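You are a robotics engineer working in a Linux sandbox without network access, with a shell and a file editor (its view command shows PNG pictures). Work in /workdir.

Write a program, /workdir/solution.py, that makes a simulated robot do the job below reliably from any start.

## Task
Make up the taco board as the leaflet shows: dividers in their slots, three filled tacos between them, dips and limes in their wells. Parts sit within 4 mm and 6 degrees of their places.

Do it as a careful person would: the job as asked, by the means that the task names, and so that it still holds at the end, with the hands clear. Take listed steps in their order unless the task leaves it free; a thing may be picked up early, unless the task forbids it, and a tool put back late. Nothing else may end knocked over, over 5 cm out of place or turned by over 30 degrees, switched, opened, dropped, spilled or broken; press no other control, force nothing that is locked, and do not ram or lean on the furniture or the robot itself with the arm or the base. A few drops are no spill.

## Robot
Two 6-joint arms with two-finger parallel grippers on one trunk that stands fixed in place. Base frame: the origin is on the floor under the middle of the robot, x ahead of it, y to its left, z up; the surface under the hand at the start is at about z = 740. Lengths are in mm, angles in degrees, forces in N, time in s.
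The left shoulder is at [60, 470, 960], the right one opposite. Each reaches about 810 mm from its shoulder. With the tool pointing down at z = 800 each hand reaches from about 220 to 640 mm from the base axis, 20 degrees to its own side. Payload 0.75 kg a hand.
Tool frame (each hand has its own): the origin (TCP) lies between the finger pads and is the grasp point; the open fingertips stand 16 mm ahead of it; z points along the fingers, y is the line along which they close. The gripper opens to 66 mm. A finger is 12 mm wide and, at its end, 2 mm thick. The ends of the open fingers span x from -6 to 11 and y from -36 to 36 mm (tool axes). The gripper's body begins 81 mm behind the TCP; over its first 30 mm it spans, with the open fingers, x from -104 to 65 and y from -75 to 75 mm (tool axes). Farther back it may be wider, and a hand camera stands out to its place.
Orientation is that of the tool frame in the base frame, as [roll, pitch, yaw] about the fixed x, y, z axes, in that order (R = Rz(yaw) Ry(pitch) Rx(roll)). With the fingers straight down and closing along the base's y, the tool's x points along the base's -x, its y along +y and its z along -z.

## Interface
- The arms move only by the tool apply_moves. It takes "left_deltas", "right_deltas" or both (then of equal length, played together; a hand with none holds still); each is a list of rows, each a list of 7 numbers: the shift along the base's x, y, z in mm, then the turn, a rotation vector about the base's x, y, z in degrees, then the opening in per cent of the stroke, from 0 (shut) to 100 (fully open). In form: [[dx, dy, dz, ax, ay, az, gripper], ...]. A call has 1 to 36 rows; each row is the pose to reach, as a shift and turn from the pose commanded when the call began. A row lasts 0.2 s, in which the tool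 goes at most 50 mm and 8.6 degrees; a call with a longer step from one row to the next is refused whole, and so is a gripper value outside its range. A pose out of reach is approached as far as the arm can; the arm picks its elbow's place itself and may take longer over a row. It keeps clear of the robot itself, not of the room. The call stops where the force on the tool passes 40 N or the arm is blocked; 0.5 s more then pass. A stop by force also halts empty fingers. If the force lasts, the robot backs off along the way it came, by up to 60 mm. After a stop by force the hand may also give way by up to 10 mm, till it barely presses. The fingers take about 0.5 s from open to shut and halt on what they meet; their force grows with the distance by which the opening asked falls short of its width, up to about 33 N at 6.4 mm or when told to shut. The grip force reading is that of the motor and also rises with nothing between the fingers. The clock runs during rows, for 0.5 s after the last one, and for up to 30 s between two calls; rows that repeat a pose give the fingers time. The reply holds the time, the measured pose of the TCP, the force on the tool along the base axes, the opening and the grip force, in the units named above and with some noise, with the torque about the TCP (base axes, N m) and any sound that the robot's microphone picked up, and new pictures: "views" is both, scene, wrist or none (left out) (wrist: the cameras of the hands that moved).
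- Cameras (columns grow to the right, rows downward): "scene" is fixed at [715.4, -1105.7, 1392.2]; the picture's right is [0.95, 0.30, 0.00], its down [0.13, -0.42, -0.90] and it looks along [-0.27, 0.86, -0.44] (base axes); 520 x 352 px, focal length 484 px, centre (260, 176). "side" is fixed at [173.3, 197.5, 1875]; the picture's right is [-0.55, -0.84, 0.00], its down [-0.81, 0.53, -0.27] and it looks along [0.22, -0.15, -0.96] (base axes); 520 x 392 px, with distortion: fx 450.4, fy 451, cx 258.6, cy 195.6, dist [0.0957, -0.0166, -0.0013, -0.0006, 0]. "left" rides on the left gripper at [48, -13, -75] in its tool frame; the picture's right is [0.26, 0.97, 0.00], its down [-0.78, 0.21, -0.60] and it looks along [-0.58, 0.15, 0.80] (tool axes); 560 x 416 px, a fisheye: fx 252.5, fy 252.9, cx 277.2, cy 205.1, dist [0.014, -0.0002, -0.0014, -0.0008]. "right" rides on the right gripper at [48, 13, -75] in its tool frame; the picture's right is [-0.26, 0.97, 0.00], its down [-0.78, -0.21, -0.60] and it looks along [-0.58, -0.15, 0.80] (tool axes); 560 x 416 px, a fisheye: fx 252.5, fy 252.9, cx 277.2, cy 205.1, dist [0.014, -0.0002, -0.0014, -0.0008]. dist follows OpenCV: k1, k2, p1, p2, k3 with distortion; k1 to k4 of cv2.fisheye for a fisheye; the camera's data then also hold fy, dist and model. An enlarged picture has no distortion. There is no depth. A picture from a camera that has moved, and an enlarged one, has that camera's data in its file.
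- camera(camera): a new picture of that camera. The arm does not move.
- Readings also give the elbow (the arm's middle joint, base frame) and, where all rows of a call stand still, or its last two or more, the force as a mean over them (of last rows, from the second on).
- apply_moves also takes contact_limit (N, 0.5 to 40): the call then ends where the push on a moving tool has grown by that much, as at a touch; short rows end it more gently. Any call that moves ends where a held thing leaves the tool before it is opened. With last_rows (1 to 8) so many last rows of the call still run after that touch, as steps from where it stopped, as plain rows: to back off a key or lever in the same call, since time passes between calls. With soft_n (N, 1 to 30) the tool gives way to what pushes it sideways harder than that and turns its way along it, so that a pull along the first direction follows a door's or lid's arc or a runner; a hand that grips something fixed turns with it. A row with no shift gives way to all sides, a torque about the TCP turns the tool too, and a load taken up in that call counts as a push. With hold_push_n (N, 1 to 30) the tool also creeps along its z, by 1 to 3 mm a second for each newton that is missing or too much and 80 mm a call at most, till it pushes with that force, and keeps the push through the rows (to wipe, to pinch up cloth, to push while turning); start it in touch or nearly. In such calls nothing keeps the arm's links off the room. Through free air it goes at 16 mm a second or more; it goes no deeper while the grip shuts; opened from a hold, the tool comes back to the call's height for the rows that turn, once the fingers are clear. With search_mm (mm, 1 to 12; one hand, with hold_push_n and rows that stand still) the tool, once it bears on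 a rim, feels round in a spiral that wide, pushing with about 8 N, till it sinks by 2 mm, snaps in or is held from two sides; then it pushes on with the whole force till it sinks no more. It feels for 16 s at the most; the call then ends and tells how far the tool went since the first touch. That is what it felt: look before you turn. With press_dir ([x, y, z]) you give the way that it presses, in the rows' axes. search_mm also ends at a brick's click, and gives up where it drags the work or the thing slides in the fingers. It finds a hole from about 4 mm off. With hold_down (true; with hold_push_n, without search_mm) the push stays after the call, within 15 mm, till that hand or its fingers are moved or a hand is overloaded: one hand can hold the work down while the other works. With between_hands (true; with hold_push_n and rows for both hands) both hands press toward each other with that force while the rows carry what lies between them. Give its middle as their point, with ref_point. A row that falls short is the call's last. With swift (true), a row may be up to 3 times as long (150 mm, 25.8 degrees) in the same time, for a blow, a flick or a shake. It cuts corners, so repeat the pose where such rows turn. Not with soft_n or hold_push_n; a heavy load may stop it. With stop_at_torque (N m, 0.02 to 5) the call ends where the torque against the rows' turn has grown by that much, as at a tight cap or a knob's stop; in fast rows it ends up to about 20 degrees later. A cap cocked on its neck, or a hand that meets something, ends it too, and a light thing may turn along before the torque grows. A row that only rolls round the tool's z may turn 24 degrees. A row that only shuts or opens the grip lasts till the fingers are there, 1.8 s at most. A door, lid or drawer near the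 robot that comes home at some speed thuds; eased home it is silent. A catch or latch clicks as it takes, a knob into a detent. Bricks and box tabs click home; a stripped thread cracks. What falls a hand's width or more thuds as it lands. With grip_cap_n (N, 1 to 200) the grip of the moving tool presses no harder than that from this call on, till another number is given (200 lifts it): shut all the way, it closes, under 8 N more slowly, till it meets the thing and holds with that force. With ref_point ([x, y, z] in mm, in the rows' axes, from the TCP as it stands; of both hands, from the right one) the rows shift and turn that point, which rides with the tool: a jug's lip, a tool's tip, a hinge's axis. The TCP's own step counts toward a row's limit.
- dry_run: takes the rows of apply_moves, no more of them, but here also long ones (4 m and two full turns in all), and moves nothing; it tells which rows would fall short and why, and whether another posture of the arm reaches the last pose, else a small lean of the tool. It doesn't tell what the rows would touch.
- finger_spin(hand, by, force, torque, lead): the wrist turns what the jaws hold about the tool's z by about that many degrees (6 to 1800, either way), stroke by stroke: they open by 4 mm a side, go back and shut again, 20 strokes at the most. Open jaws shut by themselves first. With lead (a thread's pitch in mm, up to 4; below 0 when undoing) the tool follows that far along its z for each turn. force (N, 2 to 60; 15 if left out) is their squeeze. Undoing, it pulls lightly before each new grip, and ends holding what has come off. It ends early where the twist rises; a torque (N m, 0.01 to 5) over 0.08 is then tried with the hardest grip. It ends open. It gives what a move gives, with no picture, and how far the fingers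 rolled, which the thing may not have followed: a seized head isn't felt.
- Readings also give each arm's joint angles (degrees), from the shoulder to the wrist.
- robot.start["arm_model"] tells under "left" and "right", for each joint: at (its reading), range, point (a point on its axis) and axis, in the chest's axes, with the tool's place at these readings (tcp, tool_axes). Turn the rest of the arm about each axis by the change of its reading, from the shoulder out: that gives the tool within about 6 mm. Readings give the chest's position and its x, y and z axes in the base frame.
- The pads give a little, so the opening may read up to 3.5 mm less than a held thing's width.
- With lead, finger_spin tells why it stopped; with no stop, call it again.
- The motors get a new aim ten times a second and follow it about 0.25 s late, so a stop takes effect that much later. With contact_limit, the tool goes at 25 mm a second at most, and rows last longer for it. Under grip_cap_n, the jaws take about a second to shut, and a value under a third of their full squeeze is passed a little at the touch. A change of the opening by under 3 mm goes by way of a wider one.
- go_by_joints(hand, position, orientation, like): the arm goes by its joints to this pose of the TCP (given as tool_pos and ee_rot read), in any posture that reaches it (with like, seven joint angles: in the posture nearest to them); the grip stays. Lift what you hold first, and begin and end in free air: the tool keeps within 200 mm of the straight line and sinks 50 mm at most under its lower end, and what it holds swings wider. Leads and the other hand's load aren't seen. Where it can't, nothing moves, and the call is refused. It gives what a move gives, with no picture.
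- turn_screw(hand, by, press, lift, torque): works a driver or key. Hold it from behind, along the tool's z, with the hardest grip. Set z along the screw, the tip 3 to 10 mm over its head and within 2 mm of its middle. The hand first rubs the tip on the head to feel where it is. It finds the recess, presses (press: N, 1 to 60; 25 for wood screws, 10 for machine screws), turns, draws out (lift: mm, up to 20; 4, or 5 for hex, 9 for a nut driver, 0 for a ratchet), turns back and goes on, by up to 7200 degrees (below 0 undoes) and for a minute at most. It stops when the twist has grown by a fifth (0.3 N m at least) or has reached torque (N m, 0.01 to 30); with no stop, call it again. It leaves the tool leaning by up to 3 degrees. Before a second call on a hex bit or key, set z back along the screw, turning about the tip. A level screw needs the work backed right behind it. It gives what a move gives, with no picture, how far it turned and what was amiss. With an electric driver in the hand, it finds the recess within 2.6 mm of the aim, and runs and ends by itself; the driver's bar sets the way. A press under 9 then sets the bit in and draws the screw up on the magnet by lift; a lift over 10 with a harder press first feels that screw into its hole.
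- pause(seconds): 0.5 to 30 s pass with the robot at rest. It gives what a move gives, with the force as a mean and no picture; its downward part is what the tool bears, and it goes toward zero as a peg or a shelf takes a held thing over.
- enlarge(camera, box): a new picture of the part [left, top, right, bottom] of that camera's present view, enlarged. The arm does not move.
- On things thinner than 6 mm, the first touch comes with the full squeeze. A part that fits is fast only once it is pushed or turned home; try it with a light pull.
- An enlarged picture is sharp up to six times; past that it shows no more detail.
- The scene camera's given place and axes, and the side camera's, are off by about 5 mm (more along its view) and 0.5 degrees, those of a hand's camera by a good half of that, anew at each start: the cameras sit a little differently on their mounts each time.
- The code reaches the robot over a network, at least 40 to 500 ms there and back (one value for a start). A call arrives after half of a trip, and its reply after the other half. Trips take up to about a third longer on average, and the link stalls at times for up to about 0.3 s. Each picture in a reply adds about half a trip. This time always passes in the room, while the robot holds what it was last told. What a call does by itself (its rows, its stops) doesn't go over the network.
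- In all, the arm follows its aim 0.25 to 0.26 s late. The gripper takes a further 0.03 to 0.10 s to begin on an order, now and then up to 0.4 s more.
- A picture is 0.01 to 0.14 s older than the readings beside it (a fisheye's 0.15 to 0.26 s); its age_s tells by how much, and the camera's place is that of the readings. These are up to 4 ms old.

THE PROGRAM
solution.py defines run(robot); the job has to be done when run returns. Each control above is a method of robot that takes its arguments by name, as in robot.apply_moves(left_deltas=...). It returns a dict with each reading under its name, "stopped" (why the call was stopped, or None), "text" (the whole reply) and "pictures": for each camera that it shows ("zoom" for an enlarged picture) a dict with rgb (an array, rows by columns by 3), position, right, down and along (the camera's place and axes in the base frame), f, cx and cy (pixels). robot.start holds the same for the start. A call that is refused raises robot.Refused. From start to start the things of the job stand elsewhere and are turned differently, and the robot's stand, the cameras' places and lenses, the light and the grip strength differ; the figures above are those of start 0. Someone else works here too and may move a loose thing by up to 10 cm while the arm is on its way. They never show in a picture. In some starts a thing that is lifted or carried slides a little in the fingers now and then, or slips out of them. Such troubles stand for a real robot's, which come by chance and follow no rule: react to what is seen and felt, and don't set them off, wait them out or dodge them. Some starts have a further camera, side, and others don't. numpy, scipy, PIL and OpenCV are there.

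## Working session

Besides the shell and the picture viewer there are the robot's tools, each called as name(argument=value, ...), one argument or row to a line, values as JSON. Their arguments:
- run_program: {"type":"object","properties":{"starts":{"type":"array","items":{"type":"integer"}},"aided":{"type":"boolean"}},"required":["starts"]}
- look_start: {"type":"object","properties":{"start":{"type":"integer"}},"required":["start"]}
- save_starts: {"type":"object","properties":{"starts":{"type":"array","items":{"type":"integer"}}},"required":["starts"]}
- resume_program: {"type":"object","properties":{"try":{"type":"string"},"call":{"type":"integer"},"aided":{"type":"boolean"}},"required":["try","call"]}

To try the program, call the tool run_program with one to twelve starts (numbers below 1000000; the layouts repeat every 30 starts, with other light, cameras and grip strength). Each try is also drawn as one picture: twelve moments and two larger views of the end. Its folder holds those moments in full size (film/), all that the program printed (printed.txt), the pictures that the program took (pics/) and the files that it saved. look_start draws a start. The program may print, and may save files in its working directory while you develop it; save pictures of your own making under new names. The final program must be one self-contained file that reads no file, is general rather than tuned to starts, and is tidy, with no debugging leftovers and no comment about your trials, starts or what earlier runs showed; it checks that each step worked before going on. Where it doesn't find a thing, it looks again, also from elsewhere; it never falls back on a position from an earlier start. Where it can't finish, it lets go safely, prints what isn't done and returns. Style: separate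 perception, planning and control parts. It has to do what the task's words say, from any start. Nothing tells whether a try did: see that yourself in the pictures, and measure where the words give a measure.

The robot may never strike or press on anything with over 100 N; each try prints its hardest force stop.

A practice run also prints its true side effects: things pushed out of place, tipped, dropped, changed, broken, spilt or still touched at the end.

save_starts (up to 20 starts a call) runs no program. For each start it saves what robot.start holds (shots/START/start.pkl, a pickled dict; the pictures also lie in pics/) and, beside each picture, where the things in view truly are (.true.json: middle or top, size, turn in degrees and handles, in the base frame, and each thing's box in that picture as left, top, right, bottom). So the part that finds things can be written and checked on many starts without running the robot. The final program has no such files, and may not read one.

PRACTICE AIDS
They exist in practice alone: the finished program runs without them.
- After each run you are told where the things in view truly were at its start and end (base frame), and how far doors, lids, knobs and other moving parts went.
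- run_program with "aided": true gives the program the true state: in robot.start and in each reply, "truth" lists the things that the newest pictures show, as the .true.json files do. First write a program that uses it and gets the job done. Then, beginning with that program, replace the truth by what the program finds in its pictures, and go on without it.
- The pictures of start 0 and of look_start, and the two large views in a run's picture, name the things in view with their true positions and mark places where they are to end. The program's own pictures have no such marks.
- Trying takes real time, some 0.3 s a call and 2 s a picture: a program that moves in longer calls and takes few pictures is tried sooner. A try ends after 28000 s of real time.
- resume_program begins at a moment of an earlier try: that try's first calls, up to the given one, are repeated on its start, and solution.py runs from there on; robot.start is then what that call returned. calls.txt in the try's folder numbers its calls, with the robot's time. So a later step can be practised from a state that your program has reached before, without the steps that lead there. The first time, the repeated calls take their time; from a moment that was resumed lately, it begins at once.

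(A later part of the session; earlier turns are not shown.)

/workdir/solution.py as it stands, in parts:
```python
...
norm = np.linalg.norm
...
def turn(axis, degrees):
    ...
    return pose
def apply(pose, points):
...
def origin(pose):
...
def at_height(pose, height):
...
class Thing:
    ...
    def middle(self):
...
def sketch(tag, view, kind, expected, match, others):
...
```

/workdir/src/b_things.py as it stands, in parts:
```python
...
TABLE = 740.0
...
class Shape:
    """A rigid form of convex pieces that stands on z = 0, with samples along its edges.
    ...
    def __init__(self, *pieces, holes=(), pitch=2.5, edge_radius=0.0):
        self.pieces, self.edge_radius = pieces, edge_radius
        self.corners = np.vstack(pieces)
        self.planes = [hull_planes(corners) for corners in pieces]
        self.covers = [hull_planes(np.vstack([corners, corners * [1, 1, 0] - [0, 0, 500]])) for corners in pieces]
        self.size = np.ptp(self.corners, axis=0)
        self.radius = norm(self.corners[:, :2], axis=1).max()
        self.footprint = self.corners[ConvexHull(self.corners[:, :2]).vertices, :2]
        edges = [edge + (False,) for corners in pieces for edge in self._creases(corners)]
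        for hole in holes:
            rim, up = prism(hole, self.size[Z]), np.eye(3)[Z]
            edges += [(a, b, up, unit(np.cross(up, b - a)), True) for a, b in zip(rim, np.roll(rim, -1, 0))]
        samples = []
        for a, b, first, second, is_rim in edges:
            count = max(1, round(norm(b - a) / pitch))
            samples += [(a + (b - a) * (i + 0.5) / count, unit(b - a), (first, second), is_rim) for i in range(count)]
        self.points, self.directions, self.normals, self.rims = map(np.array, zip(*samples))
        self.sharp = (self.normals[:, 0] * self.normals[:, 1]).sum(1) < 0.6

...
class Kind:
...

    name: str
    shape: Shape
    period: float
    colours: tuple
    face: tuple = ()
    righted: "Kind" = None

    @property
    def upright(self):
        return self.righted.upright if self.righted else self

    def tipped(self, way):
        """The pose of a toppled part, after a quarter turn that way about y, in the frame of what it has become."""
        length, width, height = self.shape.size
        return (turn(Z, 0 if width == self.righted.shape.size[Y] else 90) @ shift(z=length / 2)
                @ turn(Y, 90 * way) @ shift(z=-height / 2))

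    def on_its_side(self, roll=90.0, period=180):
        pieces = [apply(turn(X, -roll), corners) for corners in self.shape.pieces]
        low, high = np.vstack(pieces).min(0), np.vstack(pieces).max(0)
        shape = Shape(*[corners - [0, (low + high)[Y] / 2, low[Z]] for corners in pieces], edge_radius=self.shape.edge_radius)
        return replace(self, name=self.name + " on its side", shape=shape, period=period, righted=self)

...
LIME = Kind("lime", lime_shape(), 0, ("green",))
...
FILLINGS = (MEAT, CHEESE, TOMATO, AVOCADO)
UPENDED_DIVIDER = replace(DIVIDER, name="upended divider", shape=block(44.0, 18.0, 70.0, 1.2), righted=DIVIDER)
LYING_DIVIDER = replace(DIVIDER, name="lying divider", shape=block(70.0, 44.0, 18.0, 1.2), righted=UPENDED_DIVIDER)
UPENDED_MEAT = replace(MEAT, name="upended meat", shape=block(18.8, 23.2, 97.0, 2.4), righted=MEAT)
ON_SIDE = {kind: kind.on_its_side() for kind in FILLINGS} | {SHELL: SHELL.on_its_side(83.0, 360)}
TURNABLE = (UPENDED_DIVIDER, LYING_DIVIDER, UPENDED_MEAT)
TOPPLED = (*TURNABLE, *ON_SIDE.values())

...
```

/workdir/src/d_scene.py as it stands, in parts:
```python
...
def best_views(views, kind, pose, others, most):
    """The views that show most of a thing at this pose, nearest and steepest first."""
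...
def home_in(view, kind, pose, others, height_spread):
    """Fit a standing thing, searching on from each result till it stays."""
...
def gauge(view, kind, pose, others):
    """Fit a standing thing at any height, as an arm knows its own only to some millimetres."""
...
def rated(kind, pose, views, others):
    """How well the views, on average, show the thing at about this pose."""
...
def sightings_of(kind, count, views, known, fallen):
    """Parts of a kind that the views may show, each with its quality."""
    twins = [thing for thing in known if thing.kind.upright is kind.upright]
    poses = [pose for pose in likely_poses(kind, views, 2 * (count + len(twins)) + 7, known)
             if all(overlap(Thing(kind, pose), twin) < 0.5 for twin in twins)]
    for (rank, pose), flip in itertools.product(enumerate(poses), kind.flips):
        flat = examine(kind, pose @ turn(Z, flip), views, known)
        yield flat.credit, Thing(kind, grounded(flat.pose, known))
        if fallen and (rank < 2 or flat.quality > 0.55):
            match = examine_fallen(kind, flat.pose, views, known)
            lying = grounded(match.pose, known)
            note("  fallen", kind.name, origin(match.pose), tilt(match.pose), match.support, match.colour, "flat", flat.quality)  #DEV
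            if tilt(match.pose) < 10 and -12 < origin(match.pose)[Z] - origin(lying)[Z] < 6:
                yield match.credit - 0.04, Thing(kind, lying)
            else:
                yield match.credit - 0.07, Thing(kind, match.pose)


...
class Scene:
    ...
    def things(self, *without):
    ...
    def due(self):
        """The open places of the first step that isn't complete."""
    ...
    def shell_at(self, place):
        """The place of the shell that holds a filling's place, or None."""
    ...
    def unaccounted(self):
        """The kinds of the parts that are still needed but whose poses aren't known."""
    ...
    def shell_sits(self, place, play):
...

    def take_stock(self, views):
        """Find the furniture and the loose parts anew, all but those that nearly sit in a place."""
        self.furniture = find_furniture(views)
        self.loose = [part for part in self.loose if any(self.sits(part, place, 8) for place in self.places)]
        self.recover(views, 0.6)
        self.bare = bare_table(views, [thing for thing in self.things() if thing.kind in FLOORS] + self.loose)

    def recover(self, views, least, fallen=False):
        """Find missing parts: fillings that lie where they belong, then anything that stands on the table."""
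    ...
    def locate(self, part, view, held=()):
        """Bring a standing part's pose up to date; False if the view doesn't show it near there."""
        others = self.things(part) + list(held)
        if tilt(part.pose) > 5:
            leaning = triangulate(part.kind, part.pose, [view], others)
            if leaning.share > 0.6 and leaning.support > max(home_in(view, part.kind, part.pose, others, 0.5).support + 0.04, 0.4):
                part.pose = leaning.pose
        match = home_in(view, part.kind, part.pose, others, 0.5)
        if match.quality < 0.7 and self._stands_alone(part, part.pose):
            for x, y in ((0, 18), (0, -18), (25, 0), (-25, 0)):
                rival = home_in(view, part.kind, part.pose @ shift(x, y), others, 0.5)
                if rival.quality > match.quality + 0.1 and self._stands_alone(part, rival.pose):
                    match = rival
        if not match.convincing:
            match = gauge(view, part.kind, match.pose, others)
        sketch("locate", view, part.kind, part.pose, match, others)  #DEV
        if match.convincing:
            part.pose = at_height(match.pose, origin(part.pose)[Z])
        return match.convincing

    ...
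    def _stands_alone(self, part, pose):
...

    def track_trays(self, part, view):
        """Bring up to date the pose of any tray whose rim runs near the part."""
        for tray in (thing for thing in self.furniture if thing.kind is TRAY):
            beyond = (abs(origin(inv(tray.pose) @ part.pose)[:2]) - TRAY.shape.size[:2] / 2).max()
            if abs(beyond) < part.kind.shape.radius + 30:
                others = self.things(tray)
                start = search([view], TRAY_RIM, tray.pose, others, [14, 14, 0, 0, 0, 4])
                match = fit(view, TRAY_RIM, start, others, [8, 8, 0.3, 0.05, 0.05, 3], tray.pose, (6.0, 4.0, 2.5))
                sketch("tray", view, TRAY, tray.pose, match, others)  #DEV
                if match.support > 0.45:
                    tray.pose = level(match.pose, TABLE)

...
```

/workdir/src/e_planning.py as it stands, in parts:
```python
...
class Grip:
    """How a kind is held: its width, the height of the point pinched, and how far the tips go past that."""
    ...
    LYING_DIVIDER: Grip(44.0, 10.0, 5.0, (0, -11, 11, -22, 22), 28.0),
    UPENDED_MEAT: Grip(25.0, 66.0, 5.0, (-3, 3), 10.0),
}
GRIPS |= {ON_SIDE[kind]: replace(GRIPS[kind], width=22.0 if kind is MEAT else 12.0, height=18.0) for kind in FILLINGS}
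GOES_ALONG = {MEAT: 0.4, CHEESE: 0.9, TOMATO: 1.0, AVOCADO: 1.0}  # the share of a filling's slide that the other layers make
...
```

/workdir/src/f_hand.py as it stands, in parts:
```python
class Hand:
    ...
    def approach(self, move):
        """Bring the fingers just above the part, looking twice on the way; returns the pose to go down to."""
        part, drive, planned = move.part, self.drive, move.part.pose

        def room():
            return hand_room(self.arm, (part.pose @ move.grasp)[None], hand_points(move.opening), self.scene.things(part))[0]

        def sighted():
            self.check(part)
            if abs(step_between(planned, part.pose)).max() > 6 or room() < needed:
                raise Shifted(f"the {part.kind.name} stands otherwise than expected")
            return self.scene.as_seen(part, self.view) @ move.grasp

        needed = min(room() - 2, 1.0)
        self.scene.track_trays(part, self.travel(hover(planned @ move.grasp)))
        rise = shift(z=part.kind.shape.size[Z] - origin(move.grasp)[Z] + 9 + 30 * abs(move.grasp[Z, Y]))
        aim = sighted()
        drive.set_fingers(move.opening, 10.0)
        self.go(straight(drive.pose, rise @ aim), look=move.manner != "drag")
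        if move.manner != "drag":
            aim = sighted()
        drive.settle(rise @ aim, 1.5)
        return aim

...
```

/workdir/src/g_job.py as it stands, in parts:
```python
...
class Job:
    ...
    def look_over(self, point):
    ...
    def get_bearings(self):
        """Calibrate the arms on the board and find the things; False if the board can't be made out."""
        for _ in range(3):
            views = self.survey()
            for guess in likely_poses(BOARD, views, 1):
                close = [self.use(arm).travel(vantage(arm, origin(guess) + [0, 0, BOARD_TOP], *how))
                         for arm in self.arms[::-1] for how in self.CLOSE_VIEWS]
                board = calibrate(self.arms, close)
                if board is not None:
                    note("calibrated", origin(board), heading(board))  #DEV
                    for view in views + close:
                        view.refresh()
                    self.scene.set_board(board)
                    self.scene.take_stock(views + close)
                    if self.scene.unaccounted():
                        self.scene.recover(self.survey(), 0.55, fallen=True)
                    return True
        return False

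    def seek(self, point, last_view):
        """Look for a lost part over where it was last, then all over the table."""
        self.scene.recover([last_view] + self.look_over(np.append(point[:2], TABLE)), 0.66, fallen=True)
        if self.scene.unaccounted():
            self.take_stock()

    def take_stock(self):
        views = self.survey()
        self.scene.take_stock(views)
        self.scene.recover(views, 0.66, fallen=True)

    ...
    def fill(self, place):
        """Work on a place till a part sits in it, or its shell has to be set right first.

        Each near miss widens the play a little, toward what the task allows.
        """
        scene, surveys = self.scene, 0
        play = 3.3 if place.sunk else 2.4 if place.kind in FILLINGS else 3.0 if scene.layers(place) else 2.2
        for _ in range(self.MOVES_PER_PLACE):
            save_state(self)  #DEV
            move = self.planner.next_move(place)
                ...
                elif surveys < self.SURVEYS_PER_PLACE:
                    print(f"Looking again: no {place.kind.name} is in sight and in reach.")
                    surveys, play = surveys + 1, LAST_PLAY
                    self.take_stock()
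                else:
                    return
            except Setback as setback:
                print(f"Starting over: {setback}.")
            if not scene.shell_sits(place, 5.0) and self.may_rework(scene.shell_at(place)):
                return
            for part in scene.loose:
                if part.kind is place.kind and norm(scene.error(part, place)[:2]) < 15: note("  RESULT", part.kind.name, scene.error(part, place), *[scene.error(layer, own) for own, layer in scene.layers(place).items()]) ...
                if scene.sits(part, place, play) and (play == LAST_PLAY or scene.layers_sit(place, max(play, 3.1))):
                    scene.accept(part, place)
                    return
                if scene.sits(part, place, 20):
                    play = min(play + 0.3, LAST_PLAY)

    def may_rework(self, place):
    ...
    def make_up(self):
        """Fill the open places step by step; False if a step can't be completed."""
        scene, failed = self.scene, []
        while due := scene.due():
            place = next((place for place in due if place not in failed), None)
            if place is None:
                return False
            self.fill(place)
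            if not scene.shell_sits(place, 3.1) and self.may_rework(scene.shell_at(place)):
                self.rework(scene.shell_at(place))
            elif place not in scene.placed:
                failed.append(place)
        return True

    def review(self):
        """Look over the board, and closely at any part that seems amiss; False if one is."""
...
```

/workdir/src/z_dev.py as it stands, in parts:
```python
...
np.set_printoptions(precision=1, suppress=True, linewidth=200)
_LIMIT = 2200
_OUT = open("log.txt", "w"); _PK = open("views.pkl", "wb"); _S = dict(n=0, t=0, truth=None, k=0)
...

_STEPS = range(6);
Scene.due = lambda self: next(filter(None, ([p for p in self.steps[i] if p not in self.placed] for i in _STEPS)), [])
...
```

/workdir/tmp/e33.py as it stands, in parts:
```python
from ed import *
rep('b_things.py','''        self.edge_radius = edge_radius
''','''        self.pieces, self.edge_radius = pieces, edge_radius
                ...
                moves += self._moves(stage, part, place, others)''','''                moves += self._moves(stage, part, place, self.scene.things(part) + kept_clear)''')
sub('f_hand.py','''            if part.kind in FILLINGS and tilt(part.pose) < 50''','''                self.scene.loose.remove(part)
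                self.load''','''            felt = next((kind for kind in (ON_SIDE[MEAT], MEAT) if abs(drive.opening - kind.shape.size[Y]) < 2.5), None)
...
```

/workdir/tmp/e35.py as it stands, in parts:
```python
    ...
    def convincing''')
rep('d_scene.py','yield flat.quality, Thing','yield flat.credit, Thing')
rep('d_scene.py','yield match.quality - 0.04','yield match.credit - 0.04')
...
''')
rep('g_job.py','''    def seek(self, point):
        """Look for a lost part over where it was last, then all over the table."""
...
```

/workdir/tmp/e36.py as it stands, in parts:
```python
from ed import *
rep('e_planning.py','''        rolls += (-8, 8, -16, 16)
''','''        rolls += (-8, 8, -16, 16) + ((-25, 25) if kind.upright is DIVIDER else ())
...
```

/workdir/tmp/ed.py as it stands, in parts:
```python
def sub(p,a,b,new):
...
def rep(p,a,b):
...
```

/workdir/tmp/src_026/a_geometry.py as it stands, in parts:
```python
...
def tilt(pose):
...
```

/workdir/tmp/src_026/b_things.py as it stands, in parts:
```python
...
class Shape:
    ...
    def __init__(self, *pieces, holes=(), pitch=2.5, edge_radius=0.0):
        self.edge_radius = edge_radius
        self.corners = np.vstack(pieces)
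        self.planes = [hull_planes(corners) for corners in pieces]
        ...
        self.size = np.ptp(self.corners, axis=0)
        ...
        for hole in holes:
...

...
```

```bash
cd /workdir && cat > tmp/e37.py <<'E'
from ed import *
rep('d_scene.py','''        if not match.convincing:
            match = gauge(view, part.kind, match.pose, others)
''','''        if match.support < 0.36 and (rival := gauge(view, part.kind, match.pose, others)).support > match.support + 0.12:
            match = rival
''')
rep('d_scene.py','''    def track_trays(self, part, view):
        """Bring up to date the pose of any tray whose rim runs near the part."""
''','''    def forget_moved(self, point, views):
        """Forget the loose parts near a point that the views don't show as they were."""
        for part in [part for part in self.loose if norm(part.middle[:2] - point[:2]) < 150]:
            others = self.things(part)
            telling = best_views(views, part.kind, part.pose, others, 3)
            if telling and rated(part.kind, part.pose, telling, others).support < 0.33:
                self.loose.remove(part)

    def track_around(self, part, view):
        """Bring up to date the poses of the loose parts, and of any tray's rim, near a part."""
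        for other in self.loose:
            if 0 < norm(other.middle - part.middle) < part.kind.shape.radius + other.kind.shape.radius + 30:
                match = home_in(view, other.kind, other.pose, self.things(other), 1.5)
                sketch("near", view, other.kind, other.pose, match, self.things(other))  #DEV
                if match.share > 0.7 and match.support > 0.4 and self._stands_alone(other, match.pose):
                    other.pose = at_height(match.pose, origin(other.pose)[Z])
''')
rep('f_hand.py','self.scene.track_trays(','self.scene.track_around(')
sub('g_job.py','''        """Look for a lost part over where it was last''','''    def take_stock''','''        """Look for a lost part over where it was last, then all over the table, and see what it has hit."""
        views = [last_view] + self.look_over(np.append(point[:2], TABLE))
        self.scene.forget_moved(point, views)
        self.scene.recover(views, 0.66, fallen=True)
        if self.scene.unaccounted():
            self.take_stock()
        if any(norm(part.middle[:2] - point[:2]) < 120 for part in self.scene.placed.values()):
            self.review()

''')
rep('g_job.py','''            if not scene.shell_sits(place, 5.0) and self.may_rework(scene.shell_at(place)):
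                return''','''            if place not in scene.due() or not scene.shell_sits(place, 5.0) and self.may_rework(scene.shell_at(place)):
                return''')
rep('g_job.py','or its shell has to be set right first','or an earlier one has to be set right first')
rep('g_job.py','            elif place not in scene.placed:\n','            elif place in scene.due():\n')
sub('b_things.py','''    def on_its_side(self''','''    @property
    def flips''','''    def rolled(self, angle, name):
        """The toppled kind that a roll about x makes of this one."""
        corners = apply(turn(X, -angle), self.shape.corners)
        low, high = corners.min(0), corners.max(0)
        shape = Shape(corners - [0, (low + high)[Y] / 2, low[Z]], edge_radius=self.shape.edge_radius)
        return replace(self, name=name, shape=shape, period=min(self.period, 180), righted=self)

''')
rep('b_things.py','self.pieces, self.edge_radius = pieces, edge_radius','self.edge_radius = edge_radius')
sub('b_things.py','ON_SIDE = {','TOPPLED = (*','''UPTURNED_LIME = LIME.rolled(180, "upturned lime")
ON_SIDE = {kind: kind.rolled(90, kind.name + " on its side") for kind in FILLINGS}
TURNABLE = (UPENDED_DIVIDER, LYING_DIVIDER, UPENDED_MEAT, UPTURNED_LIME)  # stood on its rim, the lime rolls upright
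''')
rep('e_planning.py','''    UPENDED_MEAT: Grip(25.0, 66.0, 5.0, (-3, 3), 10.0),
''','''    UPENDED_MEAT: Grip(25.0, 66.0, 5.0, (-3, 3), 10.0),
    UPTURNED_LIME: Grip(46.0, 7.0, 3.0, (0,), 6.0),
''')
E
cd tmp && python3 e37.py && cd .. && export OMP_NUM_THREADS=1 && python3 tmp/res.py 027_start25 72 && sed -i 's/_STEPS = range(6);/_STEPS = (5,);/; s/_LIMIT = 2200/_LIMIT = 620/' solution.py
```

```text
2386 solution.py
resume at call 72
```

resume_program(
  try="027_start25",
  call=72,
  aided=true,
)

```text
start 25: the program ran to its end; ended at 632 s after 61 calls; force stops 0; side effects: tb dip0 is still touched; picture: runs/028_start25/film.png
truly, at the start (base frame, mm): taco board middle [500.0, 107.0, 752.0], turned -88.0 degrees; taco divider middle [409.0, 518.0, 766.0], turned -90.0 degrees; taco divider middle [409.0, 458.0, 766.0], turned -90.0 degrees; taco divider middle [409.0, 398.0, 766.0], turned -90.0 degrees; taco divider middle [436.0, 336.0, 766.0], turned 79.0 degrees; stand-up shell middle [569.0, 513.0, 774.0], turned -90.0 degrees; taco meat portion middle [564.0, -85.0, 754.0], turned -88.0 degrees; cheese stick middle [322.0, 9.0, 746.0], turned -19.0 degrees; tomato slice middle [470.0, -282.0, 750.0], turned 151.0 degrees; stand-up shell middle [569.0, 428.0, 774.0], turned -90.0 degrees; taco meat portion middle [597.0, -164.0, 754.0], turned -90.0 degrees; cheese stick middle [479.0, -164.0, 750.0], turned -90.0 degrees; avocado slice middle [386.0, -189.0, 750.0], turned 65.0 degrees; stand-up shell middle [569.0, 343.0, 774.0], turned -90.0 degrees; taco meat portion middle [597.0, -220.0, 754.0], turned -90.0 degrees; cheese stick middle [479.0, -220.0, 750.0], turned -90.0 degrees
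truly, at the end (base frame, mm): taco board middle [500.0, 107.0, 752.0], turned -88.0 degrees; taco divider middle [409.0, 518.0, 766.0], turned -90.0 degrees; taco divider middle [409.0, 458.0, 766.0], turned -90.0 degrees; taco divider middle [409.0, 398.0, 766.0], turned -90.0 degrees; taco divider middle [436.0, 336.0, 766.0], turned 79.0 degrees; stand-up shell middle [569.0, 513.0, 774.0], turned -90.0 degrees; taco meat portion middle [564.0, -85.0, 754.0], turned -88.0 degrees; cheese stick middle [322.0, 9.0, 746.0], turned -19.0 degrees; tomato slice middle [470.0, -282.0, 750.0], turned 151.0 degrees; stand-up shell middle [569.0, 428.0, 774.0], turned -90.0 degrees; taco meat portion middle [597.0, -164.0, 754.0], turned -90.0 degrees; cheese stick middle [479.0, -164.0, 750.0], turned -90.0 degrees; avocado slice middle [386.0, -189.0, 750.0], turned 65.0 degrees; stand-up shell middle [569.0, 343.0, 774.0], turned -90.0 degrees; taco meat portion middle [597.0, -220.0, 754.0], turned -90.0 degrees; cheese stick middle [479.0, -220.0, 750.0], turned -90.0 degrees
DEV STOP dev time limit
```

```bash
cd /workdir; W=50 tmp/mv.sh '028_*'; grep -E 'move|gripped|held|found' runs/028_*/log.txt | sed 's/  */ /g' | cut -c1-150 | head -20
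```

```text
== runs/028_start25
72 lime R F0|73 lime LOST|76 no lime |89 lime R F0|90 lime LOST|93 upturned lime R c3|105 lime LOST|110 lime L F0|124 salsa dip R F1|133 end; wall 434.94 cpu 55.85|
[72 327s] move lime right carry-final 0.76 60.0 [ 465.5 -112.7 744. ] [428.7 68. 753.2] [ 45. 0. -16.] [ 1.6 1.6 18. ]
[76 350s] found upturned lime [ 462.7 -118.9 744.7] -0.27 14.23 1.25
[88 410s] found cheese [ 478.2 -165. 744. ] -0.32 0.0 1.37
[88 410s] found cheese [ 477.9 -220.9 744. ] -0.17 0.0 1.36
[88 410s] found cheese [324.5 5.2 740. ] 70.54 0.0 1.33
[88 410s] found avocado slice [ 388.1 -190. 744. ] 154.46 0.0 1.29
[88 410s] found tomato slice [ 365.3 -441.5 740. ] 63.08 0.0 1.26
[88 410s] found shell [567.3 512.9 744. ] 179.72 0.0 1.2
[88 410s] found tomato slice [ 469.1 -284.2 744. ] -118.65 0.0 1.18
[88 410s] found divider [436.7 332.1 744. ] 168.57 0.0 1.13
[88 410s] found shell [570.1 428.2 744. ] -0.03 0.0 1.12
[88 410s] found meat [ 597.1 -222.1 744. ] -0.28 0.0 1.11
[88 410s] found salsa dip [ 449. -438.7 740. ] -0.0 0.0 1.1
[88 410s] found shell [569.3 341.1 744. ] -0.26 0.0 1.09
[88 410s] found meat [ 596.2 -165.3 744. ] -0.33 0.0 1.07
[88 410s] found divider [410.4 517.7 744. ] -0.26 0.0 1.06
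[88 410s] found cream dip [ 534.4 -293.9 744. ] -0.0 0.0 0.99
[88 410s] found meat [564.1 -85.5 744. ] 1.34 0.0 0.99
[88 410s] found divider [409.9 394.2 744. ] -0.06 0.0 0.98
[88 410s] found divider [409.9 457.5 744. ] -0.27 0.0 0.96
```

```bash
cd /workdir && cat > tmp/e38.py <<'E'
from ed import *
rep('d_scene.py','if tilt(match.pose) < 10 and -12','if tilt(match.pose) < (10 if kind.period else 20) and -12')
rep('d_scene.py','def take_stock(self, views):','def take_stock(self, views, least):')
rep('d_scene.py','self.recover(views, 0.6)','self.recover(views, least)')
rep('g_job.py','self.scene.take_stock(views + close)','self.scene.take_stock(views + close, 0.6)')
rep('g_job.py','''        self.scene.take_stock(views)
        self.scene.recover(views, 0.66, fallen=True)''','''        self.scene.take_stock(views, 0.9)
        self.scene.recover(views, 0.62, fallen=True)''')
E
cd tmp && python3 e38.py && cd .. && ./build.sh && cp -r src tmp/src_029
```

```text
2386 solution.py
```

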